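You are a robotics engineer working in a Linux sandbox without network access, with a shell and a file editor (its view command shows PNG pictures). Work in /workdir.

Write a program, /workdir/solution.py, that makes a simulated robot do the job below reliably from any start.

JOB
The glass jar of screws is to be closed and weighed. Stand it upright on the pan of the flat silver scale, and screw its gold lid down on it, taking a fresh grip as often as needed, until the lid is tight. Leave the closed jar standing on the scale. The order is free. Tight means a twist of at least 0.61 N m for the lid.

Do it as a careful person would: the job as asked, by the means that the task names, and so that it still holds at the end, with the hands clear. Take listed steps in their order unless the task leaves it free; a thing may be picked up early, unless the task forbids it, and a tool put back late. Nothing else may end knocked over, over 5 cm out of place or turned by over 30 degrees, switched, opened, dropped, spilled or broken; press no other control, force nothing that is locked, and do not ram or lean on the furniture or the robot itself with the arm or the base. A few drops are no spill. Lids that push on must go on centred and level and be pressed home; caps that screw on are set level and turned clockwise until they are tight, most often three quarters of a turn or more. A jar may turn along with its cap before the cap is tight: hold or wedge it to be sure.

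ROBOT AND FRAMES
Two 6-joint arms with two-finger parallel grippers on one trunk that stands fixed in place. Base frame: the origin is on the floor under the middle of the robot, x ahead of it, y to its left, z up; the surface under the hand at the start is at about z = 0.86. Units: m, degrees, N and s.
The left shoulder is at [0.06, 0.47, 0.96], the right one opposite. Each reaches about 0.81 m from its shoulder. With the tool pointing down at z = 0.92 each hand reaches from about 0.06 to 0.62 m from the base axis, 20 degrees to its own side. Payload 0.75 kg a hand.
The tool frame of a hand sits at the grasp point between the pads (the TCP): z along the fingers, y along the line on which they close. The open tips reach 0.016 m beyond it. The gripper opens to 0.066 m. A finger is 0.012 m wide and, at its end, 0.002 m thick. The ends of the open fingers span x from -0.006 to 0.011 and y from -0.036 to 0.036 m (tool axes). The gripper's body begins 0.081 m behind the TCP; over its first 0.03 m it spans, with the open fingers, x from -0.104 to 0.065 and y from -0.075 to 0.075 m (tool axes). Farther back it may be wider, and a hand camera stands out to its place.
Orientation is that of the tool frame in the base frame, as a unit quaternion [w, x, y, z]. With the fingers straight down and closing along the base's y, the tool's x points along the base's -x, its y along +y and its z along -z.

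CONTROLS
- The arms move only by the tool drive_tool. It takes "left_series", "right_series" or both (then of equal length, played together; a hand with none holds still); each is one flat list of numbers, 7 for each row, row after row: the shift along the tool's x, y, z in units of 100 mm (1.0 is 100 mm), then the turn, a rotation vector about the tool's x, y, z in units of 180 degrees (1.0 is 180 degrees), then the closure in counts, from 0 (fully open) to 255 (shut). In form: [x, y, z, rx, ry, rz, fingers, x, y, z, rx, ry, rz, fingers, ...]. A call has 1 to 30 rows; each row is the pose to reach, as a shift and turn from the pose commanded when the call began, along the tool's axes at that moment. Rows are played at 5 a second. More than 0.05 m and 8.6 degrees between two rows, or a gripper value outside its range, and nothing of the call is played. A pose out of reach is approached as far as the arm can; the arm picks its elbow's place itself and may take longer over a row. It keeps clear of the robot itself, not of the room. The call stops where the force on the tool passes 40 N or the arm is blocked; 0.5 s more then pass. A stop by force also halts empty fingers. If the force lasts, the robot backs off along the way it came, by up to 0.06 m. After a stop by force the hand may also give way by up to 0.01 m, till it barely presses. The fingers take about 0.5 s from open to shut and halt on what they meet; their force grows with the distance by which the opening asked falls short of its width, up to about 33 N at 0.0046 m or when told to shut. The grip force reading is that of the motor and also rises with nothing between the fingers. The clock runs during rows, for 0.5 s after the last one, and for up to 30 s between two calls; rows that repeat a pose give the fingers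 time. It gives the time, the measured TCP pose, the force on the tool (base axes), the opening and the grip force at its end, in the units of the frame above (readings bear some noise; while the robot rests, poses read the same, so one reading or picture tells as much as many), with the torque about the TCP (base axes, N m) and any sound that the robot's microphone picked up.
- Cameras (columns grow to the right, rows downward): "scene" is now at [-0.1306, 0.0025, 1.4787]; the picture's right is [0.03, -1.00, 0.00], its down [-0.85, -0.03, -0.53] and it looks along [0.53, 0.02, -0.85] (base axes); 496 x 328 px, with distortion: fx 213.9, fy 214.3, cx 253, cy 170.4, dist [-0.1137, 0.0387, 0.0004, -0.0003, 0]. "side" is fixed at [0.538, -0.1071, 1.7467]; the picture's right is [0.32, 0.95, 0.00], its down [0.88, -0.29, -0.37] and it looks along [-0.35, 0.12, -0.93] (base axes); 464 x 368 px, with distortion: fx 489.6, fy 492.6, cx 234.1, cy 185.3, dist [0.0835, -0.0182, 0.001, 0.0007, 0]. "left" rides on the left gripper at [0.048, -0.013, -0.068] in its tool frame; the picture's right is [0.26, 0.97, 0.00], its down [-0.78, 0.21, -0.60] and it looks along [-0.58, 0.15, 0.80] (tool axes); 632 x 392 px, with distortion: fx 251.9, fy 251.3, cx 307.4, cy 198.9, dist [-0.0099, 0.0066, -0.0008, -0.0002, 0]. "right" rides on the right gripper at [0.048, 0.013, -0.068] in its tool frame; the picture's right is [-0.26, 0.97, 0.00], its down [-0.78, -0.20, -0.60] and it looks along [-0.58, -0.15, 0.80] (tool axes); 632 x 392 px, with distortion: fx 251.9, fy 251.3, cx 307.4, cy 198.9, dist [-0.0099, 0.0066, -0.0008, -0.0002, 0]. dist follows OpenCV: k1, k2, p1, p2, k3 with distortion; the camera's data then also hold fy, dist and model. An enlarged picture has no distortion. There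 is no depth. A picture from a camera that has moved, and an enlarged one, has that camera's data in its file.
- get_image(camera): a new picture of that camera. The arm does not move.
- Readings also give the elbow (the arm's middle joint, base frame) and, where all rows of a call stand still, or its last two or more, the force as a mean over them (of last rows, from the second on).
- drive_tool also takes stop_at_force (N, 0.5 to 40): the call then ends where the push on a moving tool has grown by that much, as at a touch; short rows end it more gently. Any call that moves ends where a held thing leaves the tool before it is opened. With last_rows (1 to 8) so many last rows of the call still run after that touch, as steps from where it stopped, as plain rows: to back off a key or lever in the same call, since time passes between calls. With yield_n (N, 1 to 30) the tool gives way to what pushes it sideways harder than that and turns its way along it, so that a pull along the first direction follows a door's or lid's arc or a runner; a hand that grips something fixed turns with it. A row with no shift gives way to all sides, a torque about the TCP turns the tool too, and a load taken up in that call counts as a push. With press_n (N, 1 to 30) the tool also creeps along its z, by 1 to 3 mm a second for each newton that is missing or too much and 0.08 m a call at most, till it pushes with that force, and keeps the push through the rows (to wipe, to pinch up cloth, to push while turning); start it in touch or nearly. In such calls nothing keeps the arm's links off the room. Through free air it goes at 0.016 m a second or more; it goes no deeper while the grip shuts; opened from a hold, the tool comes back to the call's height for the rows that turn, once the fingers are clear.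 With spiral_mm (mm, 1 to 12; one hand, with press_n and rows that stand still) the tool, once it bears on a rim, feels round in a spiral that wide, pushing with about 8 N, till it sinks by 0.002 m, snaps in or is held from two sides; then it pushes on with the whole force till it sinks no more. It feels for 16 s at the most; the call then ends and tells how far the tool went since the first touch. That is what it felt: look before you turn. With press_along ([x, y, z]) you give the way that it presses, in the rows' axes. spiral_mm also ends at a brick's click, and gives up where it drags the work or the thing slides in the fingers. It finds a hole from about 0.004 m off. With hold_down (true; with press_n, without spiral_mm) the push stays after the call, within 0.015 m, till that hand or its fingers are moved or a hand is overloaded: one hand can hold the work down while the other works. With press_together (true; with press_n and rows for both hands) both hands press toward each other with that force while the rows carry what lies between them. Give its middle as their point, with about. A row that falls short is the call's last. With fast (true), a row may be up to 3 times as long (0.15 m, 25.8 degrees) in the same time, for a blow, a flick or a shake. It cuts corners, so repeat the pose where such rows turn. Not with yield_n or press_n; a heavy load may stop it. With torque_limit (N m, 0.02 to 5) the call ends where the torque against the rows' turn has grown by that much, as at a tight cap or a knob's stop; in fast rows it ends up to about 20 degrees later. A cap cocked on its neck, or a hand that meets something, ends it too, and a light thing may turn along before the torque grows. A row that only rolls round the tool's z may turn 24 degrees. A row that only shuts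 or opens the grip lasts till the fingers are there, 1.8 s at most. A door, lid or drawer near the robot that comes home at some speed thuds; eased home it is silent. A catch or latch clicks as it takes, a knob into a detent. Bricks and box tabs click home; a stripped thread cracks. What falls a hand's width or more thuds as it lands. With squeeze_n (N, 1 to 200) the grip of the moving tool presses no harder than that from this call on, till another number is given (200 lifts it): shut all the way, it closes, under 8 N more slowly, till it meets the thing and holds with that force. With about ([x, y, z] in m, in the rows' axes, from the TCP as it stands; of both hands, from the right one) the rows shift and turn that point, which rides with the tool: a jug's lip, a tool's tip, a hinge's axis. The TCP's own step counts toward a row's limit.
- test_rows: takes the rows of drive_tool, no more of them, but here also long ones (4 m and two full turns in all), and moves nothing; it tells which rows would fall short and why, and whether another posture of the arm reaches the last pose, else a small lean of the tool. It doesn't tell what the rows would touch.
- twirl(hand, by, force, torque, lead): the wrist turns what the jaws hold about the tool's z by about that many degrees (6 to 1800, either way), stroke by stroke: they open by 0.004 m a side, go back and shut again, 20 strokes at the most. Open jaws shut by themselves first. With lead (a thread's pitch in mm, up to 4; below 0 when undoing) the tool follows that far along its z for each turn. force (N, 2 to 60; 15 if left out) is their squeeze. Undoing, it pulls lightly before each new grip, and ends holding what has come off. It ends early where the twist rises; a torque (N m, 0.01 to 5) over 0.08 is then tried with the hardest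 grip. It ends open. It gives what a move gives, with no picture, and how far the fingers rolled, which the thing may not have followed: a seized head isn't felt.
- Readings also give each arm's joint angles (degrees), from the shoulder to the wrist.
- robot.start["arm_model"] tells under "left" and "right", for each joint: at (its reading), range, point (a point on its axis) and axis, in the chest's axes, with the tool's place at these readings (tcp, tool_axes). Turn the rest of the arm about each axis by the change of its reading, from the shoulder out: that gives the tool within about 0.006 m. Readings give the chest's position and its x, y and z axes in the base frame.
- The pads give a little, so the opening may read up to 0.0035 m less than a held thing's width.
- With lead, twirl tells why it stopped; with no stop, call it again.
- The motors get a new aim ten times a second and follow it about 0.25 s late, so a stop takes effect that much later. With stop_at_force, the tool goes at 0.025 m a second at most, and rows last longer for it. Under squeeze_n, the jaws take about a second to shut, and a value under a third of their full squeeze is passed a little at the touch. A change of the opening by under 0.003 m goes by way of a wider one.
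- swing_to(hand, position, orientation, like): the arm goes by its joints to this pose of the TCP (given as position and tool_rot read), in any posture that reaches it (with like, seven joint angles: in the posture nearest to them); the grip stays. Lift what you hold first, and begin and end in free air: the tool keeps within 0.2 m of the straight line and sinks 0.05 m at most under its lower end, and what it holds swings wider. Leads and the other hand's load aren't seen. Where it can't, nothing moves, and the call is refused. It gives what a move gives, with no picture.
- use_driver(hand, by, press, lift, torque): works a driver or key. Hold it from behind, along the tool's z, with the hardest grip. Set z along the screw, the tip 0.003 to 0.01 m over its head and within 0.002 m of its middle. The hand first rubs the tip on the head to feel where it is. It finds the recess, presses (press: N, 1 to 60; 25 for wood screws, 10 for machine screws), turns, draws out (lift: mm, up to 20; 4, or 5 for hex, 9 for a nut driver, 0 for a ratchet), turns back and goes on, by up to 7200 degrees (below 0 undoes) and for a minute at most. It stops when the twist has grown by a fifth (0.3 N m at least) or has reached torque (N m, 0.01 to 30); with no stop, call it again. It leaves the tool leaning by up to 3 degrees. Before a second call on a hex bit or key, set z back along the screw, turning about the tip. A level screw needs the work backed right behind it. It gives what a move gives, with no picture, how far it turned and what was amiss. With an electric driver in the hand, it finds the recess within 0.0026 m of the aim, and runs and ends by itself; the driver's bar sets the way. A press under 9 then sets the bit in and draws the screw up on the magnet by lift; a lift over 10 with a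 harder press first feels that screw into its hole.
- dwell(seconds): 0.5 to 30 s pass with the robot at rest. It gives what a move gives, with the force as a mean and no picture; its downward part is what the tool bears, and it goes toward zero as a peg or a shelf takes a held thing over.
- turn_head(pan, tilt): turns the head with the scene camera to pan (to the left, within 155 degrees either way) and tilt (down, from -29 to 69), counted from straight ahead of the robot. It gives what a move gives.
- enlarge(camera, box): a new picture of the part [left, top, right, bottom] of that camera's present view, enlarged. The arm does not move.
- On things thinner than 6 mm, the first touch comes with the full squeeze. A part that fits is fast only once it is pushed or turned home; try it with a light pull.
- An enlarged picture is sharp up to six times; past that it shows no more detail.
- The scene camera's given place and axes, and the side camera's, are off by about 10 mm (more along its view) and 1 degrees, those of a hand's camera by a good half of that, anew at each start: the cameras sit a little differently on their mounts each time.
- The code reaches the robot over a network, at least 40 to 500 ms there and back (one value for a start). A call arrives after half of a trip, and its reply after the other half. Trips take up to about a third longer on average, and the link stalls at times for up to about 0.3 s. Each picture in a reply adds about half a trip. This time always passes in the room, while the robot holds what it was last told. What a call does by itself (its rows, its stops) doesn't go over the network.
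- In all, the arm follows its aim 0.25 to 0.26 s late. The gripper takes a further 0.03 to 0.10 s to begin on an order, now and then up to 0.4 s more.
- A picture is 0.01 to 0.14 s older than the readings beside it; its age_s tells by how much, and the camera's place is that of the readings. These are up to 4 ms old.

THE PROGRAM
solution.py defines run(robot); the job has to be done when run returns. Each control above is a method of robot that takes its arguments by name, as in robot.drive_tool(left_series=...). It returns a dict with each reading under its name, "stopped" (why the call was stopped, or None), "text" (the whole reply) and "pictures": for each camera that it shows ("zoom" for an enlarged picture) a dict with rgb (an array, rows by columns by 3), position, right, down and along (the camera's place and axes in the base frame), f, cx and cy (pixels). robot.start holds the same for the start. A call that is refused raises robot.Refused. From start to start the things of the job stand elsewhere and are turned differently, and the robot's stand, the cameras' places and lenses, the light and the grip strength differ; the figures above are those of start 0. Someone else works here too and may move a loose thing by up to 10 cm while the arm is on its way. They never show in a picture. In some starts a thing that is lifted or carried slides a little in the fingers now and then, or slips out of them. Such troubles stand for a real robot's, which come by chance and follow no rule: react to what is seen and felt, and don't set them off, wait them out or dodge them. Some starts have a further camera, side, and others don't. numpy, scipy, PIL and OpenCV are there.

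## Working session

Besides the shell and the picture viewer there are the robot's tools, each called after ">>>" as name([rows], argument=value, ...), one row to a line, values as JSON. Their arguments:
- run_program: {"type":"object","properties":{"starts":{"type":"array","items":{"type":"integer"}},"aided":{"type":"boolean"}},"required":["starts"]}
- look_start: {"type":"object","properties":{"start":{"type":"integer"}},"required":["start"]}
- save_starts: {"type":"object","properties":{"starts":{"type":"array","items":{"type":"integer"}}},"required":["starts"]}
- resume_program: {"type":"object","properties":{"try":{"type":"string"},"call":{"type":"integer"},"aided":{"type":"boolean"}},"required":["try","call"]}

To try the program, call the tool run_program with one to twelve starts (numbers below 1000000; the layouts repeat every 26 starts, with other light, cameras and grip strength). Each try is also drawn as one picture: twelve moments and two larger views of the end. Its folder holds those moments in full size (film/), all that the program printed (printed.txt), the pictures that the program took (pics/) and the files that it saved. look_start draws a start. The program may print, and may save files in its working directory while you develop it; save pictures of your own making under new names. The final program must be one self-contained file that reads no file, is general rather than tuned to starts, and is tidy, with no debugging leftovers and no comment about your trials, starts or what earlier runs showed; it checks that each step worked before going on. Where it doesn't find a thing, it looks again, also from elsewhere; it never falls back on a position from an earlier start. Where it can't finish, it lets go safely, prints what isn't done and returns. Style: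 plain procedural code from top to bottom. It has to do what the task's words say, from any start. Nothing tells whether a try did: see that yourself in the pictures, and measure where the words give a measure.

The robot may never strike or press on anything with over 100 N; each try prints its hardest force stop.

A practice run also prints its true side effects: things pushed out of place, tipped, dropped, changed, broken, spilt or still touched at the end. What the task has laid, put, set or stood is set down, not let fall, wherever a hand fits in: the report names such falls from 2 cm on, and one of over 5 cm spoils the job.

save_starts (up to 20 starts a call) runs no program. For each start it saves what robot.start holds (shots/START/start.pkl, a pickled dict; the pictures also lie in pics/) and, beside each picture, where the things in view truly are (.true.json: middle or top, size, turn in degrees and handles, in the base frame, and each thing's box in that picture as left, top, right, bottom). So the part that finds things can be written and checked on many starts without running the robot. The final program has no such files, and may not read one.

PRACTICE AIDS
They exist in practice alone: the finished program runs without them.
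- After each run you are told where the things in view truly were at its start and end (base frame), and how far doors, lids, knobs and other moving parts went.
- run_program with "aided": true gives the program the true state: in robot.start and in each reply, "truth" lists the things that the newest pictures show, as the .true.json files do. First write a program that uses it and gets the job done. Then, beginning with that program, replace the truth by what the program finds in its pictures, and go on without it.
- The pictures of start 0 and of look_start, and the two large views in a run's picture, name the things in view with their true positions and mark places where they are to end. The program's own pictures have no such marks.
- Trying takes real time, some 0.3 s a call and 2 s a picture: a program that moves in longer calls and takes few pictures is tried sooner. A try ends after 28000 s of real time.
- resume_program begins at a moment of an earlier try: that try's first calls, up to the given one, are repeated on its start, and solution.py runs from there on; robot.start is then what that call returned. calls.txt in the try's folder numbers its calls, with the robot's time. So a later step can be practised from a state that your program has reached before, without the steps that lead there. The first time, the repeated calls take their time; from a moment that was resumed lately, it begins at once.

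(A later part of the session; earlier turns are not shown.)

>>> run_program(starts=[8,11,12,13,14,17,18,19,22,23,25,20], aided=true)

```text
start 8: the program ran to its end; ended at 324 s after 177 calls; force stops 0; side effects: none; picture: runs/015_start8/film.png
truly, at the start (base frame, m): screw jar middle [0.281, -0.16, 0.906], turned -53.0 degrees; kitchen scale pan top [0.418, 0.15, 0.878], turned -90.0 degrees; kitchen scale tare button middle [0.314, 0.095, 0.879], slid to -0.0 (shut 0.0, open 0.002); lid middle [0.3, -0.02, 0.867], turned -90.0 degrees; kitchen scale middle [0.4, 0.15, 0.869], turned -90.0 degrees; short rail clamp middle [0.595, -0.353, 0.866], turned -81.0 degrees; test card middle [0.31, 0.325, 0.86], turned 0.0 degrees; relay socket middle [0.618, -0.305, 0.869], turned -89.0 degrees; long rail clamp middle [0.593, -0.38, 0.866], turned -90.0 degrees; relay socket middle [0.637, -0.311, 0.885], turned -50.0 degrees; relay socket middle [0.632, -0.373, 0.885], turned -70.0 degrees; label roll middle [0.6, 0.05, 0.886], turned -90.0 degrees; relay socket middle [0.644, -0.389, 0.899], turned 117.0 degrees; relay socket middle [0.667, -0.313, 0.897], turned -106.0 degrees; relay socket middle [0.63, -0.369, 0.869], turned -67.0 degrees; grey terminal block with a red wire middle [0.594, -0.449, 0.864], turned -90.0 degrees
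truly, at the end (base frame, m): screw jar middle [0.423, 0.15, 0.924], turned -25.0 degrees; kitchen scale pan top [0.418, 0.15, 0.878], turned -90.0 degrees; lid middle [0.423, 0.15, 0.967], turned 20.0 degrees; test card middle [0.31, 0.325, 0.86], turned 0.0 degrees; rubber stamp middle [0.6, 0.31, 0.899], turned -80.0 degrees; kitchen scale middle [0.4, 0.15, 0.869], turned -90.0 degrees; microfibre cloth middle [0.412, 0.548, 0.863], its own corners [[0.287, 0.676, 0.863], [0.282, 0.432, 0.864], [0.529, 0.426, 0.863], [0.533, 0.669, 0.864]], 100% lying open; ink pad middle [0.685, 0.32, 0.866], turned -90.0 degrees; kitchen scale tare button middle [0.314, 0.095, 0.879], slid to -0.0 (shut 0.0, open 0.002); dryer heat dial middle [0.731, 0.45, 0.986], turned to -50.0 degrees (shut -50.0, open 50.0); printer power switch middle [0.707, 0.174, 0.945], turned to -25.0 degrees (shut -25.0, open 25.0); dryer heat switch middle [0.726, 0.45, 0.915], turned to -25.0 degrees (shut -25.0, open 25.0); label roll middle [0.6, 0.05, 0.886], turned -90.0 degrees; print key middle [0.712, 0.11, 0.935], slid to -0.0 (shut 0.0, open 0.004); long rail clamp middle [0.593, -0.38, 0.866], turned -90.0 degrees; grey terminal block with a red wire middle [0.594, -0.449, 0.864], turned -90.0 degrees
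truly, parts that move: kitchen scale tare button slides from 0 (shut) to 2 (open) mm: -0 at the start, -0 to -0 on the way, -0 at the end; dryer heat dial turns from -50 (shut) to 50 (open) degrees: -50 at the start, -50 to -50 on the way, -50 at the end; printer power switch turns from -25 (shut) to 25 (open) degrees: -25 at the start, -25 to -25 on the way, -25 at the end; dryer heat switch turns from -25 (shut) to 25 (open) degrees: -25 at the start, -25 to -25 on the way, -25 at the end; print key slides from 0 (shut) to 4 (open) mm: -0 at the start, -0 to -0 on the way, -0 at the end; dryer door turns from 0 (shut) to 110 (open) degrees: 0 at the start, 0 to 0 on the way, 0 at the end; printer lid turns from 0 (shut) to 105 (open) degrees: -0 at the start, -0 to -0 on the way, -0 at the end
The closed jar stands on the scale.

start 11: the program ran to its end; ended at 321 s after 185 calls; force stops 0; side effects: none; picture: runs/015_start11/film.png
truly, at the start (base frame, m): screw jar middle [0.294, -0.151, 0.906], turned -10.0 degrees; kitchen scale pan top [0.418, 0.1, 0.878], turned -90.0 degrees; kitchen scale tare button middle [0.314, 0.045, 0.879], slid to -0.0 (shut 0.0, open 0.002); lid middle [0.3, -0.07, 0.867], turned -90.0 degrees; kitchen scale middle [0.4, 0.1, 0.869], turned -90.0 degrees; test card middle [0.31, 0.275, 0.86], turned 0.0 degrees; label roll middle [0.6, 0.0, 0.886], turned -90.0 degrees; short rail clamp middle [0.595, -0.403, 0.866], turned -81.0 degrees; relay socket middle [0.618, -0.355, 0.869], turned -89.0 degrees; relay socket middle [0.637, -0.361, 0.885], turned -50.0 degrees; long rail clamp middle [0.593, -0.43, 0.866], turned -90.0 degrees; relay socket middle [0.632, -0.423, 0.885], turned -70.0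 degrees; relay socket middle [0.667, -0.363, 0.897], turned -106.0 degrees; relay socket middle [0.63, -0.419, 0.869], turned -67.0 degrees; relay socket middle [0.644, -0.439, 0.899], turned 117.0 degrees; relay socket middle [0.668, -0.354, 0.869], turned -89.0 degrees
truly, at the end (base frame, m): screw jar middle [0.425, 0.098, 0.924], turned 4.0 degrees; kitchen scale pan top [0.418, 0.1, 0.878], turned -90.0 degrees; test card middle [0.31, 0.275, 0.86], turned 0.0 degrees; rubber stamp middle [0.6, 0.26, 0.899], turned -80.0 degrees; microfibre cloth middle [0.412, 0.498, 0.863], its own corners [[0.287, 0.626, 0.863], [0.282, 0.382, 0.864], [0.529, 0.376, 0.863], [0.533, 0.619, 0.864]], 100% lying open; lid middle [0.425, 0.098, 0.967], turned 98.0 degrees; kitchen scale middle [0.4, 0.1, 0.869], turned -90.0 degrees; dryer heat dial middle [0.731, 0.4, 0.986], turned to -50.0 degrees (shut -50.0, open 50.0); ink pad middle [0.685, 0.27, 0.866], turned -90.0 degrees; kitchen scale tare button middle [0.314, 0.045, 0.879], slid to -0.0 (shut 0.0, open 0.002); printer power switch middle [0.707, 0.124, 0.945], turned to -25.0 degrees (shut -25.0, open 25.0); dryer door middle [0.729, 0.548, 0.988], turned to 0.0 degrees (shut 0.0, open 110.0); long rail clamp middle [0.593, -0.43, 0.866], turned -90.0 degrees; short rail clamp middle [0.595, -0.403, 0.866], turned -81.0 degrees; grey terminal block with a red wire middle [0.594, -0.499, 0.864], turned -90.0 degrees; relay socket middle [0.632, -0.423, 0.885], turned -70.0 degrees
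truly, parts that move: kitchen scale tare button slides from 0 (shut) to 2 (open) mm: -0 at the start, -0 to -0 on the way, -0 at the end; dryer heat dial turns from -50 (shut) to 50 (open) degrees: -50 at the start, -50 to -50 on the way, -50 at the end; printer power switch turns from -25 (shut) to 25 (open) degrees: -25 at the start, -25 to -25 on the way, -25 at the end; dryer door turns from 0 (shut) to 110 (open) degrees: 0 at the start, 0 to 0 on the way, 0 at the end; print key slides from 0 (shut) to 4 (open) mm: -0 at the start, -0 to -0 on the way, -0 at the end; printer lid turns from 0 (shut) to 105 (open) degrees: -0 at the start, -0 to -0 on the way, -0 at the end
The closed jar stands on the scale.

start 12: the program ran to its end; ended at 256 s after 195 calls; force stops 0; side effects: none; picture: runs/015_start12/film.png
truly, at the start (base frame, m): screw jar middle [0.313, -0.183, 0.906], turned -97.0 degrees; kitchen scale pan top [0.418, 0.1, 0.878], turned -90.0 degrees; kitchen scale tare button middle [0.314, 0.045, 0.879], slid to -0.0 (shut 0.0, open 0.002); lid middle [0.3, -0.07, 0.867], turned -90.0 degrees; kitchen scale middle [0.4, 0.1, 0.869], turned -90.0 degrees; test card middle [0.31, 0.275, 0.86], turned 0.0 degrees; label roll middle [0.6, 0.0, 0.886], turned -90.0 degrees; rubber stamp middle [0.6, 0.26, 0.899], turned -80.0 degrees
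truly, at the end (base frame, m): screw jar middle [0.421, 0.1, 0.924], turned -86.0 degrees; kitchen scale pan top [0.418, 0.1, 0.878], turned -90.0 degrees; test card middle [0.31, 0.275, 0.86], turned 0.0 degrees; rubber stamp middle [0.6, 0.26, 0.899], turned -80.0 degrees; microfibre cloth middle [0.412, 0.498, 0.863], its own corners [[0.287, 0.626, 0.863], [0.282, 0.382, 0.864], [0.529, 0.376, 0.863], [0.533, 0.619, 0.864]], 100% lying open; lid middle [0.421, 0.1, 0.967], turned 80.0 degrees; kitchen scale middle [0.4, 0.1, 0.869], turned -90.0 degrees; dryer heat dial middle [0.731, 0.4, 0.986], turned to -50.0 degrees (shut -50.0, open 50.0); ink pad middle [0.685, 0.27, 0.866], turned -90.0 degrees; dryer heat switch middle [0.726, 0.4, 0.915], turned to -25.0 degrees (shut -25.0, open 25.0); kitchen scale tare button middle [0.314, 0.045, 0.879], slid to -0.0 (shut 0.0, open 0.002); printer power switch middle [0.707, 0.124, 0.945], turned to -25.0 degrees (shut -25.0, open 25.0); dryer door middle [0.729, 0.548, 0.988], turned to 0.0 degrees (shut 0.0, open 110.0); long rail clamp middle [0.593, -0.43, 0.866], turned -90.0 degrees; short rail clamp middle [0.595, -0.403, 0.866], turned -81.0 degrees; grey terminal block with a red wire middle [0.594, -0.499, 0.864], turned -90.0 degrees
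truly, parts that move: kitchen scale tare button slides from 0 (shut) to 2 (open) mm: -0 at the start, -0 to -0 on the way, -0 at the end; dryer heat dial turns from -50 (shut) to 50 (open) degrees: -50 at the start, -50 to -50 on the way, -50 at the end; dryer heat switch turns from -25 (shut) to 25 (open) degrees: -25 at the start, -25 to -25 on the way, -25 at the end; printer power switch turns from -25 (shut) to 25 (open) degrees: -25 at the start, -25 to -25 on the way, -25 at the end; dryer door turns from 0 (shut) to 110 (open) degrees: 0 at the start, 0 to 0 on the way, 0 at the end; print key slides from 0 (shut) to 4 (open) mm: -0 at the start, -0 to -0 on the way, -0 at the end; printer lid turns from 0 (shut) to 105 (open) degrees: -0 at the start, -0 to -0 on the way, -0 at the end
The closed jar stands on the scale.

start 13: the program ran to its end; ended at 312 s after 179 calls; force stops 4, the hardest at 40 N; side effects: none; picture: runs/015_start13/film.png
truly, at the start (base frame, m): screw jar middle [0.425, -0.046, 0.906], turned -157.0 degrees; kitchen scale pan top [0.418, 0.1, 0.878], turned -90.0 degrees; kitchen scale tare button middle [0.314, 0.045, 0.879], slid to -0.0 (shut 0.0, open 0.002); lid middle [0.3, -0.07, 0.867], turned -90.0 degrees; kitchen scale middle [0.4, 0.1, 0.869], turned -90.0 degrees; test card middle [0.31, 0.275, 0.86], turned 0.0 degrees; label roll middle [0.6, 0.0, 0.886], turned -90.0 degrees; rubber stamp middle [0.6, 0.26, 0.899], turned -80.0 degrees; relay socket middle [0.618, -0.355, 0.869], turned -89.0 degrees; relay socket middle [0.637, -0.361, 0.885], turned -50.0 degrees; short rail clamp middle [0.595, -0.403, 0.866], turned -81.0 degrees
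truly, at the end (base frame, m): screw jar middle [0.45, -0.194, 0.906], turned 109.0 degrees; kitchen scale pan top [0.418, 0.1, 0.878], turned -90.0 degrees; microfibre cloth middle [0.412, 0.498, 0.863], its own corners [[0.287, 0.626, 0.863], [0.282, 0.382, 0.864], [0.529, 0.376, 0.863], [0.533, 0.619, 0.864]], 100% lying open; test card middle [0.31, 0.275, 0.86], turned 0.0 degrees; rubber stamp middle [0.6, 0.26, 0.899], turned -80.0 degrees; dryer heat dial middle [0.731, 0.4, 0.986], turned to -50.0 degrees (shut -50.0, open 50.0); ink pad middle [0.685, 0.27, 0.866], turned -90.0 degrees; dryer heat switch middle [0.726, 0.4, 0.915], turned to -25.0 degrees (shut -25.0, open 25.0); kitchen scale middle [0.4, 0.1, 0.869], turned -90.0 degrees; dryer door middle [0.729, 0.548, 0.988], turned to 0.0 degrees (shut 0.0, open 110.0); printer power switch middle [0.707, 0.124, 0.945], turned to -25.0 degrees (shut -25.0, open 25.0); long rail clamp middle [0.593, -0.43, 0.866], turned -90.0 degrees; kitchen scale tare button middle [0.314, 0.045, 0.879], slid to -0.0 (shut 0.0, open 0.002); short rail clamp middle [0.595, -0.403, 0.866], turned -81.0 degrees; grey terminal block with a red wire middle [0.594, -0.499, 0.864], turned -90.0 degrees; relay socket middle [0.632, -0.423, 0.885], turned -70.0 degrees
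truly, parts that move: kitchen scale tare button slides from 0 (shut) to 2 (open) mm: -0 at the start, -0 to -0 on the way, -0 at the end; dryer heat switch turns from -25 (shut) to 25 (open) degrees: -25 at the start, -25 to -25 on the way, -25 at the end; dryer door turns from 0 (shut) to 110 (open) degrees: 0 at the start, 0 to 0 on the way, 0 at the end; printer power switch turns from -25 (shut) to 25 (open) degrees: -25 at the start, -25 to -25 on the way, -25 at the end; dryer heat dial turns from -50 (shut) to 50 (open) degrees: -50 at the start, -50 to -50 on the way, -50 at the end; print key slides from 0 (shut) to 4 (open) mm: -0 at the start, -0 to -0 on the way, -0 at the end
Trouble: row 8 steps farther than a row can; nothing moved
Trouble: row 4 steps farther than a row can; nothing moved
Trouble: the left arm stopped: stopped in row 8 (left hand): the force on the tool passed its limit at 40 N (the readings are from after the stop); the commanded pose is now the measured one
Trouble: the left arm stopped: stopped in row 6 (left hand): the force on the tool passed its limit at 40 N (the readings are from after the stop); the commanded pose is now the measured one
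Trouble: the left arm stopped: stopped in row 7 (left hand): the force on the tool passed its limit at 40 N (the readings are from after the stop); the commanded pose is now the measured one
Trouble: the left arm stopped: stopped in row 7 (left hand): the force on the tool passed its limit at 40 N (the readings are from after the stop); the commanded pose is now the measured one
Not done: the lid is not tight and the jar is not on the scale.

start 14: the program ran to its end; ended at 357 s after 193 calls; force stops 0; side effects: none; picture: runs/015_start14/film.png
truly, at the start (base frame, m): screw jar middle [0.307, -0.194, 0.906], turned 76.0 degrees; kitchen scale pan top [0.418, 0.15, 0.878], turned -90.0 degrees; microfibre cloth middle [0.412, 0.548, 0.863], its own corners [[0.287, 0.676, 0.863], [0.282, 0.432, 0.864], [0.529, 0.426, 0.863], [0.533, 0.669, 0.864]], 100% lying open; test card middle [0.31, 0.325, 0.86], turned 0.0 degrees; lid middle [0.3, -0.02, 0.867], turned -90.0 degrees; rubber stamp middle [0.6, 0.31, 0.899], turned -80.0 degrees; dryer heat dial middle [0.731, 0.45, 0.986], turned to -50.0 degrees (shut -50.0, open 50.0); dryer door middle [0.729, 0.598, 0.988], turned to 0.0 degrees (shut 0.0, open 110.0); dryer heat switch middle [0.726, 0.45, 0.915], turned to -25.0 degrees (shut -25.0, open 25.0); kitchen scale tare button middle [0.314, 0.095, 0.879], slid to -0.0 (shut 0.0, open 0.002); kitchen scale middle [0.4, 0.15, 0.869], turned -90.0 degrees; ink pad middle [0.685, 0.32, 0.866], turned -90.0 degrees; short rail clamp middle [0.595, -0.353, 0.866], turned -81.0 degrees; relay socket middle [0.618, -0.305, 0.869], turned -89.0 degrees; long rail clamp middle [0.593, -0.38, 0.866], turned -90.0 degrees; relay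 socket middle [0.637, -0.311, 0.885], turned -50.0 degrees
truly, at the end (base frame, m): screw jar middle [0.421, 0.15, 0.924], turned 95.0 degrees; kitchen scale pan top [0.418, 0.15, 0.878], turned -90.0 degrees; lid middle [0.421, 0.15, 0.967], turned 16.0 degrees; test card middle [0.31, 0.325, 0.86], turned 0.0 degrees; rubber stamp middle [0.6, 0.31, 0.899], turned -80.0 degrees; kitchen scale middle [0.4, 0.15, 0.869], turned -90.0 degrees; microfibre cloth middle [0.412, 0.548, 0.863], its own corners [[0.287, 0.676, 0.863], [0.282, 0.432, 0.864], [0.529, 0.426, 0.863], [0.533, 0.669, 0.864]], 100% lying open; ink pad middle [0.685, 0.32, 0.866], turned -90.0 degrees; kitchen scale tare button middle [0.314, 0.095, 0.879], slid to -0.0 (shut 0.0, open 0.002); dryer heat dial middle [0.731, 0.45, 0.986], turned to -50.0 degrees (shut -50.0, open 50.0); dryer heat switch middle [0.726, 0.45, 0.915], turned to -25.0 degrees (shut -25.0, open 25.0); label roll middle [0.6, 0.05, 0.886], turned -90.0 degrees; print key middle [0.712, 0.11, 0.935], slid to -0.0 (shut 0.0, open 0.004); long rail clamp middle [0.593, -0.38, 0.866], turned -90.0 degrees; grey terminal block with a red wire middle [0.594, -0.449, 0.864], turned -90.0 degrees; short rail clamp middle [0.595, -0.353, 0.866], turned -81.0 degrees
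truly, parts that move: dryer heat dial turns from -50 (shut) to 50 (open) degrees: -50 at the start, -50 to -50 on the way, -50 at the end; dryer door turns from 0 (shut) to 110 (open) degrees: 0 at the start, 0 to 0 on the way, 0 at the end; dryer heat switch turns from -25 (shut) to 25 (open) degrees: -25 at the start, -25 to -25 on the way, -25 at the end; kitchen scale tare button slides from 0 (shut) to 2 (open) mm: -0 at the start, -0 to -0 on the way, -0 at the end; print key slides from 0 (shut) to 4 (open) mm: -0 at the start, -0 to -0 on the way, -0 at the end; printer lid turns from 0 (shut) to 105 (open) degrees: -0 at the start, -0 to -0 on the way, -0 at the end; printer power switch turns from -25 (shut) to 25 (open) degrees: -25 at the start, -25 to -25 on the way, -25 at the end
The closed jar stands on the scale.

start 17: the program ran to its end; ended at 447 s after 316 calls; force stops 0; side effects: none; picture: runs/015_start17/film.png
truly, at the start (base frame, m): screw jar middle [0.485, -0.031, 0.906], turned -140.0 degrees; kitchen scale pan top [0.418, 0.15, 0.878], turned -90.0 degrees; lid middle [0.3, -0.02, 0.867], turned -90.0 degrees; kitchen scale tare button middle [0.314, 0.095, 0.879], slid to -0.0 (shut 0.0, open 0.002); kitchen scale middle [0.4, 0.15, 0.869], turned -90.0 degrees; test card middle [0.31, 0.325, 0.86], turned 0.0 degrees; label roll middle [0.6, 0.05, 0.886], turned -90.0 degrees; rubber stamp middle [0.6, 0.31, 0.899], turned -80.0 degrees
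truly, at the end (base frame, m): screw jar middle [0.425, 0.142, 0.924], turned -120.0 degrees; kitchen scale pan top [0.418, 0.15, 0.878], turned -90.0 degrees; lid middle [0.425, 0.142, 0.967], turned -93.0 degrees; test card middle [0.31, 0.325, 0.86], turned 0.0 degrees; rubber stamp middle [0.6, 0.31, 0.899], turned -80.0 degrees; kitchen scale middle [0.4, 0.15, 0.869], turned -90.0 degrees; microfibre cloth middle [0.412, 0.548, 0.863], its own corners [[0.287, 0.676, 0.863], [0.282, 0.432, 0.864], [0.529, 0.426, 0.863], [0.533, 0.669, 0.864]], 100% lying open; ink pad middle [0.685, 0.32, 0.866], turned -90.0 degrees; kitchen scale tare button middle [0.314, 0.095, 0.879], slid to -0.0 (shut 0.0, open 0.002); printer power switch middle [0.707, 0.174, 0.945], turned to -25.0 degrees (shut -25.0, open 25.0); dryer heat dial middle [0.731, 0.45, 0.986], turned to -50.0 degrees (shut -50.0, open 50.0); label roll middle [0.6, 0.05, 0.886], turned -90.0 degrees; print key middle [0.712, 0.11, 0.935], slid to -0.0 (shut 0.0, open 0.004); long rail clamp middle [0.593, -0.38, 0.866], turned -90.0 degrees; grey terminal block with a red wire middle [0.594, -0.449, 0.864], turned -90.0 degrees; short rail clamp middle [0.595, -0.353, 0.866], turned -81.0 degrees
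truly, parts that move: kitchen scale tare button slides from 0 (shut) to 2 (open) mm: -0 at the start, -0 to -0 on the way, -0 at the end; printer power switch turns from -25 (shut) to 25 (open) degrees: -25 at the start, -25 to -25 on the way, -25 at the end; print key slides from 0 (shut) to 4 (open) mm: -0 at the start, -0 to -0 on the way, -0 at the end; dryer heat dial turns from -50 (shut) to 50 (open) degrees: -50 at the start, -50 to -50 on the way, -50 at the end; dryer door turns from 0 (shut) to 110 (open) degrees: 0 at the start, 0 to 0 on the way, 0 at the end; printer lid turns from 0 (shut) to 105 (open) degrees: -0 at the start, -0 to -0 on the way, -0 at the end
Trouble: the right arm stopped: stopped in row 12 (right hand): the held thing left the tool; the commanded pose is now the measured one
Trouble: the jar has slid down in the fingers
The closed jar stands on the scale.

start 18: the program ran to its end; ended at 405 s after 317 calls; force stops 0; side effects: none; picture: runs/015_start18/film.png
truly, at the start (base frame, m): screw jar middle [0.444, -0.218, 0.906], turned 71.0 degrees; kitchen scale pan top [0.418, 0.1, 0.878], turned -90.0 degrees; microfibre cloth middle [0.412, 0.498, 0.863], its own corners [[0.287, 0.626, 0.863], [0.282, 0.382, 0.864], [0.529, 0.376, 0.863], [0.533, 0.619, 0.864]], 100% lying open; test card middle [0.31, 0.275, 0.86], turned 0.0 degrees; lid middle [0.3, -0.07, 0.867], turned -90.0 degrees; short rail clamp middle [0.595, -0.403, 0.866], turned -81.0 degrees; long rail clamp middle [0.593, -0.43, 0.866], turned -90.0 degrees; relay socket middle [0.618, -0.355, 0.869], turned -89.0 degrees; relay socket middle [0.637, -0.362, 0.885], turned -50.0 degrees; relay socket middle [0.632, -0.423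, 0.885], turned -70.0 degrees; relay socket middle [0.644, -0.439, 0.899], turned 117.0 degrees; relay socket middle [0.63, -0.419, 0.869], turned -67.0 degrees; relay socket middle [0.667, -0.363, 0.897], turned -106.0 degrees; grey terminal block with a red wire middle [0.594, -0.499, 0.864], turned -90.0 degrees; relay socket middle [0.668, -0.354, 0.869], turned -89.0 degrees
truly, at the end (base frame, m): screw jar middle [0.418, 0.102, 0.924], turned 88.0 degrees; kitchen scale pan top [0.418, 0.1, 0.878], turned -90.0 degrees; test card middle [0.31, 0.275, 0.86], turned 0.0 degrees; rubber stamp middle [0.6, 0.26, 0.899], turned -80.0 degrees; lid middle [0.418, 0.102, 0.967], turned 26.0 degrees; microfibre cloth middle [0.412, 0.498, 0.863], its own corners [[0.287, 0.626, 0.863], [0.282, 0.382, 0.864], [0.529, 0.376, 0.863], [0.533, 0.619, 0.864]], 100% lying open; kitchen scale middle [0.4, 0.1, 0.869], turned -90.0 degrees; ink pad middle [0.685, 0.27, 0.866], turned -90.0 degrees; dryer heat dial middle [0.731, 0.4, 0.986], turned to -50.0 degrees (shut -50.0, open 50.0); dryer heat switch middle [0.726, 0.4, 0.915], turned to -25.0 degrees (shut -25.0, open 25.0); kitchen scale tare button middle [0.314, 0.045, 0.879], slid to -0.0 (shut 0.0, open 0.002); dryer door middle [0.73, 0.547, 0.988], turned to 0.0 degrees (shut 0.0, open 110.0); long rail clamp middle [0.593, -0.43, 0.866], turned -90.0 degrees; short rail clamp middle [0.595, -0.403, 0.866], turned -81.0 degrees; grey terminal block with a red wire middle [0.594, -0.499, 0.864], turned -90.0 degrees; relay socket middle [0.632, -0.423, 0.885], turned -70.0 degrees
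truly, parts that move: dryer heat dial turns from -50 (shut) to 50 (open) degrees: -50 at the start, -50 to -50 on the way, -50 at the end; dryer heat switch turns from -25 (shut) to 25 (open) degrees: -25 at the start, -25 to -25 on the way, -25 at the end; kitchen scale tare button slides from 0 (shut) to 2 (open) mm: -0 at the start, -0 to -0 on the way, -0 at the end; dryer door turns from 0 (shut) to 110 (open) degrees: 0 at the start, 0 to 0 on the way, 0 at the end; print key slides from 0 (shut) to 4 (open) mm: -0 at the start, -0 to -0 on the way, -0 at the end; printer lid turns from 0 (shut) to 105 (open) degrees: -0 at the start, -0 to -0 on the way, -0 at the end; printer power switch turns from -25 (shut) to 25 (open) degrees: -25 at the start, -25 to -25 on the way, -25 at the end
Trouble: the right arm stopped: stopped in row 10 (right hand): the held thing left the tool; the commanded pose is now the measured one
Trouble: the jar has slid down in the fingers
Trouble: the left arm stopped: stopped in row 4 (left hand): the held thing left the tool; the commanded pose is now the measured one
The closed jar stands on the scale.

start 19: the program ran to its end; ended at 321 s after 224 calls; force stops 0; side effects: none; picture: runs/015_start19/film.png
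truly, at the start (base frame, m): screw jar middle [0.443, -0.107, 0.906], turned -173.0 degrees; kitchen scale pan top [0.418, 0.05, 0.878], turned -90.0 degrees; kitchen scale tare button middle [0.314, -0.005, 0.879], slid to -0.0 (shut 0.0, open 0.002); lid middle [0.3, -0.12, 0.867], turned -90.0 degrees; kitchen scale middle [0.4, 0.05, 0.869], turned -90.0 degrees; test card middle [0.31, 0.225, 0.86], turned 0.0 degrees; label roll middle [0.6, -0.05, 0.886], turned -90.0 degrees; rubber stamp middle [0.6, 0.21, 0.899], turned -80.0 degrees; printer power switch middle [0.707, 0.074, 0.945], turned to -25.0 degrees (shut -25.0, open 25.0)
truly, at the end (base frame, m): screw jar middle [0.418, 0.042, 0.924], turned -154.0 degrees; kitchen scale pan top [0.418, 0.05, 0.878], turned -90.0 degrees; microfibre cloth middle [0.412, 0.448, 0.863], its own corners [[0.287, 0.576, 0.863], [0.282, 0.332, 0.864], [0.529, 0.326, 0.863], [0.533, 0.569, 0.864]], 100% lying open; test card middle [0.31, 0.225, 0.86], turned 0.0 degrees; rubber stamp middle [0.6, 0.21, 0.899], turned -80.0 degrees; lid middle [0.418, 0.042, 0.967], turned 81.0 degrees; dryer heat dial middle [0.731, 0.35, 0.986], turned to -50.0 degrees (shut -50.0, open 50.0); dryer heat switch middle [0.726, 0.35, 0.915], turned to -25.0 degrees (shut -25.0, open 25.0); ink pad middle [0.685, 0.22, 0.866], turned -90.0 degrees; kitchen scale middle [0.4, 0.05, 0.869], turned -90.0 degrees; dryer door middle [0.729, 0.498, 0.988], turned to 0.0 degrees (shut 0.0, open 110.0); short rail clamp middle [0.595, -0.453, 0.866], turned -81.0 degrees; long rail clamp middle [0.593, -0.48, 0.866], turned -90.0 degrees; printer power switch middle [0.707, 0.074, 0.945], turned to -25.0 degrees (shut -25.0, open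 25.0); kitchen scale tare button middle [0.314, -0.005, 0.879], slid to -0.0 (shut 0.0, open 0.002); relay socket middle [0.618, -0.405, 0.869], turned -89.0 degrees
truly, parts that move: kitchen scale tare button slides from 0 (shut) to 2 (open) mm: -0 at the start, -0 to -0 on the way, -0 at the end; printer power switch turns from -25 (shut) to 25 (open) degrees: -25 at the start, -25 to -25 on the way, -25 at the end; dryer heat dial turns from -50 (shut) to 50 (open) degrees: -50 at the start, -50 to -50 on the way, -50 at the end; dryer heat switch turns from -25 (shut) to 25 (open) degrees: -25 at the start, -25 to -25 on the way, -25 at the end; dryer door turns from 0 (shut) to 110 (open) degrees: 0 at the start, 0 to 0 on the way, 0 at the end; print key slides from 0 (shut) to 4 (open) mm: -0 at the start, -0 to -0 on the way, -0 at the end; printer lid turns from 0 (shut) to 105 (open) degrees: -0 at the start, -0 to -0 on the way, -0 at the end
The closed jar stands on the scale.

start 22: the program ran to its end; ended at 259 s after 193 calls; force stops 0; side effects: none; picture: runs/015_start22/film.png
truly, at the start (base frame, m): screw jar middle [0.396, -0.151, 0.906], turned -104.0 degrees; kitchen scale pan top [0.418, 0.1, 0.878], turned -90.0 degrees; kitchen scale tare button middle [0.314, 0.045, 0.879], slid to -0.0 (shut 0.0, open 0.002); lid middle [0.3, -0.07, 0.867], turned -90.0 degrees; kitchen scale middle [0.4, 0.1, 0.869], turned -90.0 degrees; test card middle [0.31, 0.275, 0.86], turned 0.0 degrees; label roll middle [0.6, 0.0, 0.886], turned -90.0 degrees; rubber stamp middle [0.6, 0.26, 0.899], turned -80.0 degrees
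truly, at the end (base frame, m): screw jar middle [0.422, 0.103, 0.924], turned -90.0 degrees; kitchen scale pan top [0.418, 0.1, 0.878], turned -90.0 degrees; test card middle [0.31, 0.275, 0.86], turned 0.0 degrees; lid middle [0.422, 0.103, 0.967], turned -2.0 degrees; rubber stamp middle [0.6, 0.26, 0.899], turned -80.0 degrees; microfibre cloth middle [0.412, 0.498, 0.863], its own corners [[0.287, 0.626, 0.863], [0.282, 0.382, 0.864], [0.529, 0.376, 0.863], [0.533, 0.619, 0.864]], 100% lying open; kitchen scale middle [0.4, 0.1, 0.869], turned -90.0 degrees; ink pad middle [0.685, 0.27, 0.866], turned -90.0 degrees; dryer heat dial middle [0.731, 0.4, 0.986], turned to -50.0 degrees (shut -50.0, open 50.0); kitchen scale tare button middle [0.314, 0.045, 0.879], slid to -0.0 (shut 0.0, open 0.002); printer power switch middle [0.707, 0.124, 0.945], turned to -25.0 degrees (shut -25.0, open 25.0); long rail clamp middle [0.593, -0.43, 0.866], turned -90.0 degrees; dryer door middle [0.729, 0.548, 0.988], turned to 0.0 degrees (shut 0.0, open 110.0); short rail clamp middle [0.595, -0.403, 0.866], turned -81.0 degrees; grey terminal block with a red wire middle [0.594, -0.499, 0.864], turned -90.0 degrees; relay socket middle [0.632, -0.423, 0.885], turned -70.0 degrees
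truly, parts that move: kitchen scale tare button slides from 0 (shut) to 2 (open) mm: -0 at the start, -0 to -0 on the way, -0 at the end; dryer heat dial turns from -50 (shut) to 50 (open) degrees: -50 at the start, -50 to -50 on the way, -50 at the end; printer power switch turns from -25 (shut) to 25 (open) degrees: -25 at the start, -25 to -25 on the way, -25 at the end; dryer door turns from 0 (shut) to 110 (open) degrees: 0 at the start, 0 to 0 on the way, 0 at the end; print key slides from 0 (shut) to 4 (open) mm: -0 at the start, -0 to -0 on the way, -0 at the end; printer lid turns from 0 (shut) to 105 (open) degrees: -0 at the start, -0 to -0 on the way, -0 at the end
The closed jar stands on the scale.

start 23: the program ran to its end; ended at 266 s after 180 calls; force stops 0; side effects: none; picture: runs/015_start23/film.png
truly, at the start (base frame, m): screw jar middle [0.327, -0.185, 0.906], turned -163.0 degrees; kitchen scale pan top [0.418, 0.1, 0.878], turned -90.0 degrees; kitchen scale tare button middle [0.314, 0.045, 0.879], slid to -0.0 (shut 0.0, open 0.002); lid middle [0.3, -0.07, 0.867], turned -90.0 degrees; kitchen scale middle [0.4, 0.1, 0.869], turned -90.0 degrees; test card middle [0.31, 0.275, 0.86], turned 0.0 degrees; label roll middle [0.6, 0.0, 0.886], turned -90.0 degrees; short rail clamp middle [0.595, -0.403, 0.866], turned -81.0 degrees; long rail clamp middle [0.593, -0.43, 0.866], turned -90.0 degrees; relay socket middle [0.618, -0.355, 0.869], turned -89.0 degrees; relay socket middle [0.637, -0.361, 0.885], turned -50.0 degrees; rubber stamp middle [0.6, 0.26, 0.899], turned -80.0 degrees; relay socket middle [0.632, -0.423, 0.885], turned -70.0 degrees; relay socket middle [0.644, -0.439, 0.899], turned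 117.0 degrees; relay socket middle [0.63, -0.419, 0.869], turned -67.0 degrees
truly, at the end (base frame, m): screw jar middle [0.421, 0.099, 0.924], turned -150.0 degrees; kitchen scale pan top [0.418, 0.1, 0.878], turned -90.0 degrees; test card middle [0.31, 0.275, 0.86], turned 0.0 degrees; rubber stamp middle [0.6, 0.26, 0.899], turned -80.0 degrees; microfibre cloth middle [0.412, 0.498, 0.863], its own corners [[0.287, 0.626, 0.863], [0.282, 0.382, 0.864], [0.529, 0.376, 0.863], [0.533, 0.619, 0.864]], 100% lying open; lid middle [0.421, 0.099, 0.967], turned 79.0 degrees; kitchen scale middle [0.4, 0.1, 0.869], turned -90.0 degrees; dryer heat dial middle [0.731, 0.4, 0.986], turned to -50.0 degrees (shut -50.0, open 50.0); ink pad middle [0.685, 0.27, 0.866], turned -90.0 degrees; kitchen scale tare button middle [0.314, 0.045, 0.879], slid to -0.0 (shut 0.0, open 0.002); printer power switch middle [0.707, 0.124, 0.945], turned to -25.0 degrees (shut -25.0, open 25.0); dryer door middle [0.729, 0.548, 0.988], turned to 0.0 degrees (shut 0.0, open 110.0); long rail clamp middle [0.593, -0.43, 0.866], turned -90.0 degrees; short rail clamp middle [0.595, -0.403, 0.866], turned -81.0 degrees; grey terminal block with a red wire middle [0.594, -0.499, 0.864], turned -90.0 degrees; relay socket middle [0.632, -0.423, 0.885], turned -70.0 degrees
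truly, parts that move: kitchen scale tare button slides from 0 (shut) to 2 (open) mm: -0 at the start, -0 to -0 on the way, -0 at the end; dryer heat dial turns from -50 (shut) to 50 (open) degrees: -50 at the start, -50 to -50 on the way, -50 at the end; printer power switch turns from -25 (shut) to 25 (open) degrees: -25 at the start, -25 to -25 on the way, -25 at the end; dryer door turns from 0 (shut) to 110 (open) degrees: 0 at the start, 0 to 0 on the way, 0 at the end; print key slides from 0 (shut) to 4 (open) mm: -0 at the start, -0 to -0 on the way, -0 at the end; printer lid turns from 0 (shut) to 105 (open) degrees: -0 at the start, -0 to -0 on the way, -0 at the end; grey push button cap slides from 0 (shut) to 5 (open) mm: -0 at the start, -0 to -0 on the way, -0 at the end; dryer heat switch turns from -25 (shut) to 25 (open) degrees: -25 at the start, -25 to -25 on the way, -25 at the end
The closed jar stands on the scale.

start 25: the program ran to its end; ended at 298 s after 197 calls; force stops 0; side effects: none; picture: runs/015_start25/film.png
truly, at the start (base frame, m): screw jar middle [0.426, -0.164, 0.906], turned 18.0 degrees; kitchen scale pan top [0.418, 0.15, 0.878], turned -90.0 degrees; kitchen scale tare button middle [0.314, 0.095, 0.879], slid to -0.0 (shut 0.0, open 0.002); lid middle [0.3, -0.02, 0.867], turned -90.0 degrees; kitchen scale middle [0.4, 0.15, 0.869], turned -90.0 degrees; test card middle [0.31, 0.325, 0.86], turned 0.0 degrees; label roll middle [0.6, 0.05, 0.886], turned -90.0 degrees; short rail clamp middle [0.595, -0.353, 0.866], turned -81.0 degrees; relay socket middle [0.618, -0.305, 0.869], turned -89.0 degrees; relay socket middle [0.637, -0.312, 0.885], turned -50.0 degrees; long rail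 clamp middle [0.593, -0.38, 0.866], turned -90.0 degrees; relay socket middle [0.632, -0.373, 0.885], turned -70.0 degrees; relay socket middle [0.667, -0.313, 0.897], turned -106.0 degrees; relay socket middle [0.63, -0.369, 0.869], turned -67.0 degrees
truly, at the end (base frame, m): screw jar middle [0.428, 0.145, 0.924], turned 34.0 degrees; kitchen scale pan top [0.418, 0.15, 0.878], turned -90.0 degrees; lid middle [0.428, 0.145, 0.967], turned -7.0 degrees; test card middle [0.31, 0.325, 0.86], turned 0.0 degrees; rubber stamp middle [0.6, 0.31, 0.899], turned -80.0 degrees; kitchen scale middle [0.4, 0.15, 0.869], turned -90.0 degrees; microfibre cloth middle [0.412, 0.548, 0.863], its own corners [[0.287, 0.676, 0.863], [0.282, 0.432, 0.864], [0.529, 0.426, 0.863], [0.533, 0.669, 0.864]], 100% lying open; ink pad middle [0.685, 0.32, 0.866], turned -90.0 degrees; kitchen scale tare button middle [0.314, 0.095, 0.879], slid to -0.0 (shut 0.0, open 0.002); dryer heat dial middle [0.731, 0.45, 0.986], turned to -50.0 degrees (shut -50.0, open 50.0); printer power switch middle [0.707, 0.174, 0.945], turned to -25.0 degrees (shut -25.0, open 25.0); label roll middle [0.6, 0.05, 0.886], turned -90.0 degrees; print key middle [0.712, 0.11, 0.935], slid to -0.0 (shut 0.0, open 0.004); long rail clamp middle [0.593, -0.38, 0.866], turned -90.0 degrees; grey terminal block with a red wire middle [0.594, -0.449, 0.864], turned -90.0 degrees; short rail clamp middle [0.595, -0.353, 0.866], turned -81.0 degrees
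truly, parts that move: kitchen scale tare button slides from 0 (shut) to 2 (open) mm: -0 at the start, -0 to -0 on the way, -0 at the end; printer power switch turns from -25 (shut) to 25 (open) degrees: -25 at the start, -25 to -25 on the way, -25 at the end; dryer heat dial turns from -50 (shut) to 50 (open) degrees: -50 at the start, -50 to -50 on the way, -50 at the end; print key slides from 0 (shut) to 4 (open) mm: -0 at the start, -0 to -0 on the way, -0 at the end; dryer door turns from 0 (shut) to 110 (open) degrees: 0 at the start, 0 to 0 on the way, 0 at the end; printer lid turns from 0 (shut) to 105 (open) degrees: -0 at the start, -0 to -0 on the way, -0 at the end; grey push button cap slides from 0 (shut) to 5 (open) mm: -0 at the start, -0 to -0 on the way, -0 at the end; dryer heat switch turns from -25 (shut) to 25 (open) degrees: -25 at the start, -25 to -25 on the way, -25 at the end
The closed jar stands on the scale.

start 20: the program ran to its end; ended at 413 s after 289 calls; force stops 0; side effects: none; picture: runs/015_start20/film.png
truly, at the start (base frame, m): screw jar middle [0.262, -0.159, 0.906], turned -145.0 degrees; kitchen scale pan top [0.418, 0.1, 0.878], turned -90.0 degrees; microfibre cloth middle [0.412, 0.498, 0.863], its own corners [[0.287, 0.626, 0.863], [0.282, 0.382, 0.864], [0.529, 0.376, 0.863], [0.533, 0.619, 0.864]], 100% lying open; test card middle [0.31, 0.275, 0.86], turned 0.0 degrees; lid middle [0.3, -0.07, 0.867], turned -90.0 degrees; short rail clamp middle [0.595, -0.403, 0.866], turned -81.0 degrees; relay socket middle [0.618, -0.355, 0.869], turned -89.0 degrees; kitchen scale tare button middle [0.314, 0.045, 0.879], slid to -0.0 (shut 0.0, open 0.002); long rail clamp middle [0.593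, -0.43, 0.866], turned -90.0 degrees; relay socket middle [0.637, -0.362, 0.885], turned -50.0 degrees; relay socket middle [0.632, -0.423, 0.885], turned -70.0 degrees; relay socket middle [0.667, -0.363, 0.897], turned -106.0 degrees; relay socket middle [0.644, -0.439, 0.899], turned 117.0 degrees
truly, at the end (base frame, m): screw jar middle [0.421, 0.102, 0.924], turned -119.0 degrees; kitchen scale pan top [0.418, 0.1, 0.878], turned -90.0 degrees; test card middle [0.31, 0.275, 0.86], turned 0.0 degrees; microfibre cloth middle [0.412, 0.498, 0.863], its own corners [[0.287, 0.626, 0.863], [0.282, 0.382, 0.864], [0.529, 0.376, 0.863], [0.533, 0.619, 0.864]], 100% lying open; rubber stamp middle [0.6, 0.26, 0.899], turned -80.0 degrees; lid middle [0.421, 0.102, 0.967], turned -173.0 degrees; kitchen scale middle [0.4, 0.1, 0.869], turned -90.0 degrees; dryer heat dial middle [0.731, 0.4, 0.986], turned to -50.0 degrees (shut -50.0, open 50.0); ink pad middle [0.685, 0.27, 0.866], turned -90.0 degrees; dryer heat switch middle [0.726, 0.4, 0.915], turned to -25.0 degrees (shut -25.0, open 25.0); kitchen scale tare button middle [0.314, 0.045, 0.879], slid to -0.0 (shut 0.0, open 0.002); dryer door middle [0.73, 0.547, 0.988], turned to 0.0 degrees (shut 0.0, open 110.0); long rail clamp middle [0.593, -0.43, 0.866], turned -90.0 degrees; short rail clamp middle [0.595, -0.403, 0.866], turned -81.0 degrees; grey terminal block with a red wire middle [0.594, -0.499, 0.864], turned -90.0 degrees; relay socket middle [0.644, -0.439, 0.899], turned 117.0 degrees
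truly, parts that move: kitchen scale tare button slides from 0 (shut) to 2 (open) mm: -0 at the start, -0 to -0 on the way, -0 at the end; dryer heat dial turns from -50 (shut) to 50 (open) degrees: -50 at the start, -50 to -50 on the way, -50 at the end; dryer heat switch turns from -25 (shut) to 25 (open) degrees: -25 at the start, -25 to -25 on the way, -25 at the end; dryer door turns from 0 (shut) to 110 (open) degrees: 0 at the start, 0 to 0 on the way, 0 at the end; print key slides from 0 (shut) to 4 (open) mm: -0 at the start, -0 to -0 on the way, -0 at the end; printer lid turns from 0 (shut) to 105 (open) degrees: -0 at the start, -0 to -0 on the way, -0 at the end; printer power switch turns from -25 (shut) to 25 (open) degrees: -25 at the start, -25 to -25 on the way, -25 at the end
Trouble: the right hand does not find the jar where it was
The closed jar stands on the scale.
```

```bash
cd /workdir && cut -c1-190 runs/015_start13/out.txt | sed -E 's/ +/ /g' | sed -n '3,200p'
```

```text
6 12s scale (array([0.391, 0.109, 0.878]), -2) 0.93
10 12s found scene open jar [ 0.408 -0.036 0.86 ] 0.99
10 12s found scene lid [ 0.286 -0.058 0.86 ] 0.99
14 12s found scene open jar [ 0.408 -0.036 0.86 ] 1.0
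14 12s found scene lid [ 0.286 -0.058 0.86 ] 0.99
14 12s T jar [0.425, -0.046, 0.906] y-157.0 t0 z[0.86, 0.953] lid [0.3, -0.07, 0.867] y-90.0 t0 z[0.86, 0.875]
14 12s place for jar [ 0.405 -0.14 0.86 ] margin 0.043 room 0.111
16 22s look r [ 0.4263 -0.0462 0.937 ] [2. 1.1] seen 0.97 rel [ 20.1 -9.7 -81.4]
18 25s look r [ 0.4254 -0.0476 0.9375] [2.2 0.4] seen 1.00 rel [ -1. -1.7 -72.1]
20 28s look r [ 0.4261 -0.0479 0.9378] [2.1 0. ] seen 1.00 rel [ 0.1 -0.5 -38. ]
26 37s look r [ 0.4273 -0.0478 0.938 ] [-0.1 -0.2] seen 1.00 rel [ 1. 1.4 -22.9]
32 50s fingers right 255 0.0439 33.2 
32 50s T jar [0.425, -0.046, 0.907] y-157.0 t0 z[0.86, 0.953] lid [0.3, -0.07, 0.867] y-90.0 t0 z[0.86, 0.875]
36 58s lower [-0.5 -1.5 7.7]
37 60s lower [ 0.5 -0.6 2.4]
38 62s lower [ 1.1 1.5 -0.8]
39 64s lower [ 1.4 2. -1.3]
40 66s lower [ 1.2 1.8 -1.3]
43 71s fingers right 0 0.0661 0.1 
50 82s scale (array([0.391, 0.109, 0.878]), -2) 0.93
54 82s found scene lid [ 0.286 -0.058 0.86 ] 0.99
58 82s found scene open jar [ 0.403 -0.137 0.86 ] 0.99
58 82s found scene lid [ 0.286 -0.058 0.86 ] 0.99
58 82s T jar [0.422, -0.149, 0.906] y-164.0 t0 z[0.86, 0.953] lid [0.3, -0.07, 0.867] y-90.0 t0 z[0.86, 0.875]
60 92s look r [ 0.4254 -0.1492 0.936 ] [ 0.2 -1.3] seen 0.99 rel [ 21.7 -12.6 -89.1]
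62 94s look r [ 0.4238 -0.1515 0.9374] [-0. -1.8] seen 1.00 rel [ -1.2 -3.8 -41. ]
64 97s look r [ 0.4234 -0.1525 0.9374] [-0.1 0. ] seen 1.00 rel [ -1.4 0.5 -39.3]
67 102s look r [ 0.3045 -0.0732 0.8669] [-0. 0.] seen 0.92 rel [ 18.1 -13.8 -143.7]
69 105s look r [ 0.3023 -0.0731 0.8684] [-0.1 -0. ] seen 0.97 rel [ -1.5 -1.7 -62. ]
71 108s look r [ 0.3016 -0.0726 0.8694] [-0.1 0. ] seen 0.96 rel [ -1.6 0.6 -31.4]
73 110s look r [ 0.3013 -0.0724 0.8695] [-0.2 0.1] seen 0.94 rel [ -1.5 0.5 -10.9]
74 112s fingers right 255 0.0497 32.7 
74 112s T jar [0.422, -0.149, 0.906] y-164.0 t0 z[0.86, 0.953] lid [0.3, -0.07, 0.868] y-90.0 t1 z[0.86, 0.875]
77 118s held lid [ 1.1 -0.3 10.7] at [ 0.4467 -0.1556 1.0449] [-1.6 -0.5] seen 0.93 0.0488
78 118s past lid [ 0.4238 -0.1556 0.9373] seen 0.84
82 129s look l [ 0.3966 -0.2242 0.9324] [-8.7 -4.6] seen 0.97 rel [ 61.7 -209.2 -18.3]
84 132s look l [ 0.4015 -0.1982 0.9392] [-10.1 -4.2] seen 0.92 rel [ 28.4 -27.5 -6.6]
88 138s look l [ 0.4163 -0.2102 0.9369] [-10.1 -5. ] seen 0.92 rel [ 16. -16.7 -16. ]
90 141s look l [ 0.4968 -0.2695 0.9529] [-13.3 -4.2] seen 0.77 rel [ 83.3 -65.3 3.5]
90 141s TROUBLE row 8 steps farther than a row can; nothing moved
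90 141s T jar [0.429, -0.181, 0.906] y163.0 t0 z[0.86, 0.953] lid [0.447, -0.152, 1.044] y-97.0 t1 z[1.036, 1.052]
97 162s lower [-0.8 0.6 8.3]
98 164s lower [ 0.1 -1.1 2.6]
99 166s lower [ 0.7 -0.5 0.6]
100 168s lower [ 0.6 -0.3 0.5]
101 170s lower [0.8 0. 0.1]
104 174s fingers right 0 0.0655 0.1 
111 188s scale (array([0.389, 0.112, 0.878]), 0) 0.93
115 188s found scene lid [ 0.287 -0.058 0.86 ] 0.98
119 188s found scene open jar [ 0.409 -0.168 0.86 ] 0.97
119 188s found scene lid [ 0.287 -0.058 0.86 ] 0.99
119 188s T jar [0.429, -0.181, 0.906] y163.0 t0 z[0.86, 0.953] lid [0.301, -0.07, 0.867] y-78.0 t0 z[0.86, 0.875]
121 198s look r [ 0.4313 -0.1826 0.9364] [0.1 0.4] seen 1.00 rel [ 22.6 -11.5 -86.5]
124 203s look r [ 0.4298 -0.1835 0.9372] [0.2 0.1] seen 1.00 rel [ -2. -1.1 -40.5]
127 207s look r [ 0.43 -0.1833 0.9371] [0. 0.2] seen 1.00 rel [ 0.8 0.7 -39.6]
130 212s look r [ 0.3062 -0.0716 0.8668] [-0. -0.] seen 0.91 rel [ 19. -14.4 -144.9]
132 216s look r [ 0.3031 -0.0721 0.8684] [-0.1 -0. ] seen 0.96 rel [ -2.9 -1.3 -61.8]
134 218s look r [ 0.3027 -0.0719 0.8689] [-0.1 0. ] seen 0.96 rel [ -2.6 0.5 -30.7]
136 220s look r [ 0.3025 -0.0716 0.8693] [-0.2 0. ] seen 0.94 rel [ -0.6 0.4 -10.7]
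137 222s fingers right 255 0.0486 33.0 
137 222s T jar [0.429, -0.181, 0.906] y163.0 t0 z[0.86, 0.953] lid [0.301, -0.071, 0.868] y-78.0 t0 z[0.86, 0.875]
140 229s held lid [-0.1 -0.4 10.3] at [ 0.4531 -0.1885 1.045 ] [-1.7 -0.4] seen 0.92 0.0486
141 229s past lid [ 0.4299 -0.1864 0.9372] seen 0.88
144 238s look l [ 0.3926 -0.2336 0.9313] [-9.3 -4.2] seen 0.91 rel [ 50.9 -190.3 -19.8]
146 241s look l [ 0.4083 -0.2115 0.9414] [-10.2 -4.5] seen 0.91 rel [ 41.9 -31.9 -2.7]
148 243s look l [ 0.4285 -0.2221 0.9384] [-11. -5.7] seen 0.88 rel [ 22.9 -16.7 -15.5]
151 247s look l [ 0.4489 -0.2378 0.9394] [-9.4 -5.6] seen 0.72 rel [ 24. -21.3 -9.6]
152 251s TROUBLE row 4 steps farther than a row can; nothing moved
152 251s T jar [0.448, -0.202, 0.906] y118.0 t0 z[0.86, 0.953] lid [0.454, -0.185, 1.044] y-102.0 t1 z[1.036, 1.052]
153 253s TROUBLE the left arm stopped: stopped in row 8 (left hand): the force on the tool passed its limit at 40 N (the readings are from after the stop); the commanded pose is now the meas
153 253s T jar [0.45, -0.194, 0.906] y109.0 t0 z[0.86, 0.953] lid [0.454, -0.185, 1.044] y-102.0 t1 z[1.036, 1.052]
155 258s TROUBLE the left arm stopped: stopped in row 6 (left hand): the force on the tool passed its limit at 40 N (the readings are from after the stop); the commanded pose is now the meas
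155 258s T jar [0.45, -0.194, 0.906] y109.0 t0 z[0.86, 0.953] lid [0.454, -0.185, 1.044] y-102.0 t1 z[1.036, 1.052]
157 262s TROUBLE the left arm stopped: stopped in row 7 (left hand): the force on the tool passed its limit at 40 N (the readings are from after the stop); the commanded pose is now the meas
157 262s T jar [0.45, -0.194, 0.906] y109.0 t0 z[0.86, 0.953] lid [0.454, -0.185, 1.044] y-102.0 t1 z[1.036, 1.052]
159 266s TROUBLE the left arm stopped: stopped in row 7 (left hand): the force on the tool passed its limit at 40 N (the readings are from after the stop); the commanded pose is now the meas
159 266s T jar [0.45, -0.194, 0.906] y109.0 t0 z[0.86, 0.953] lid [0.454, -0.185, 1.044] y-102.0 t1 z[1.036, 1.052]
167 289s lower [-1.9 0.3 8.1]
168 291s lower [ 1.4 -1. 1.2]
169 293s lower [ 1.9 -0.1 1. ]
170 295s lower [ 1.8 -0.1 1.1]
173 300s fingers right 0 0.0655 0.1 
```

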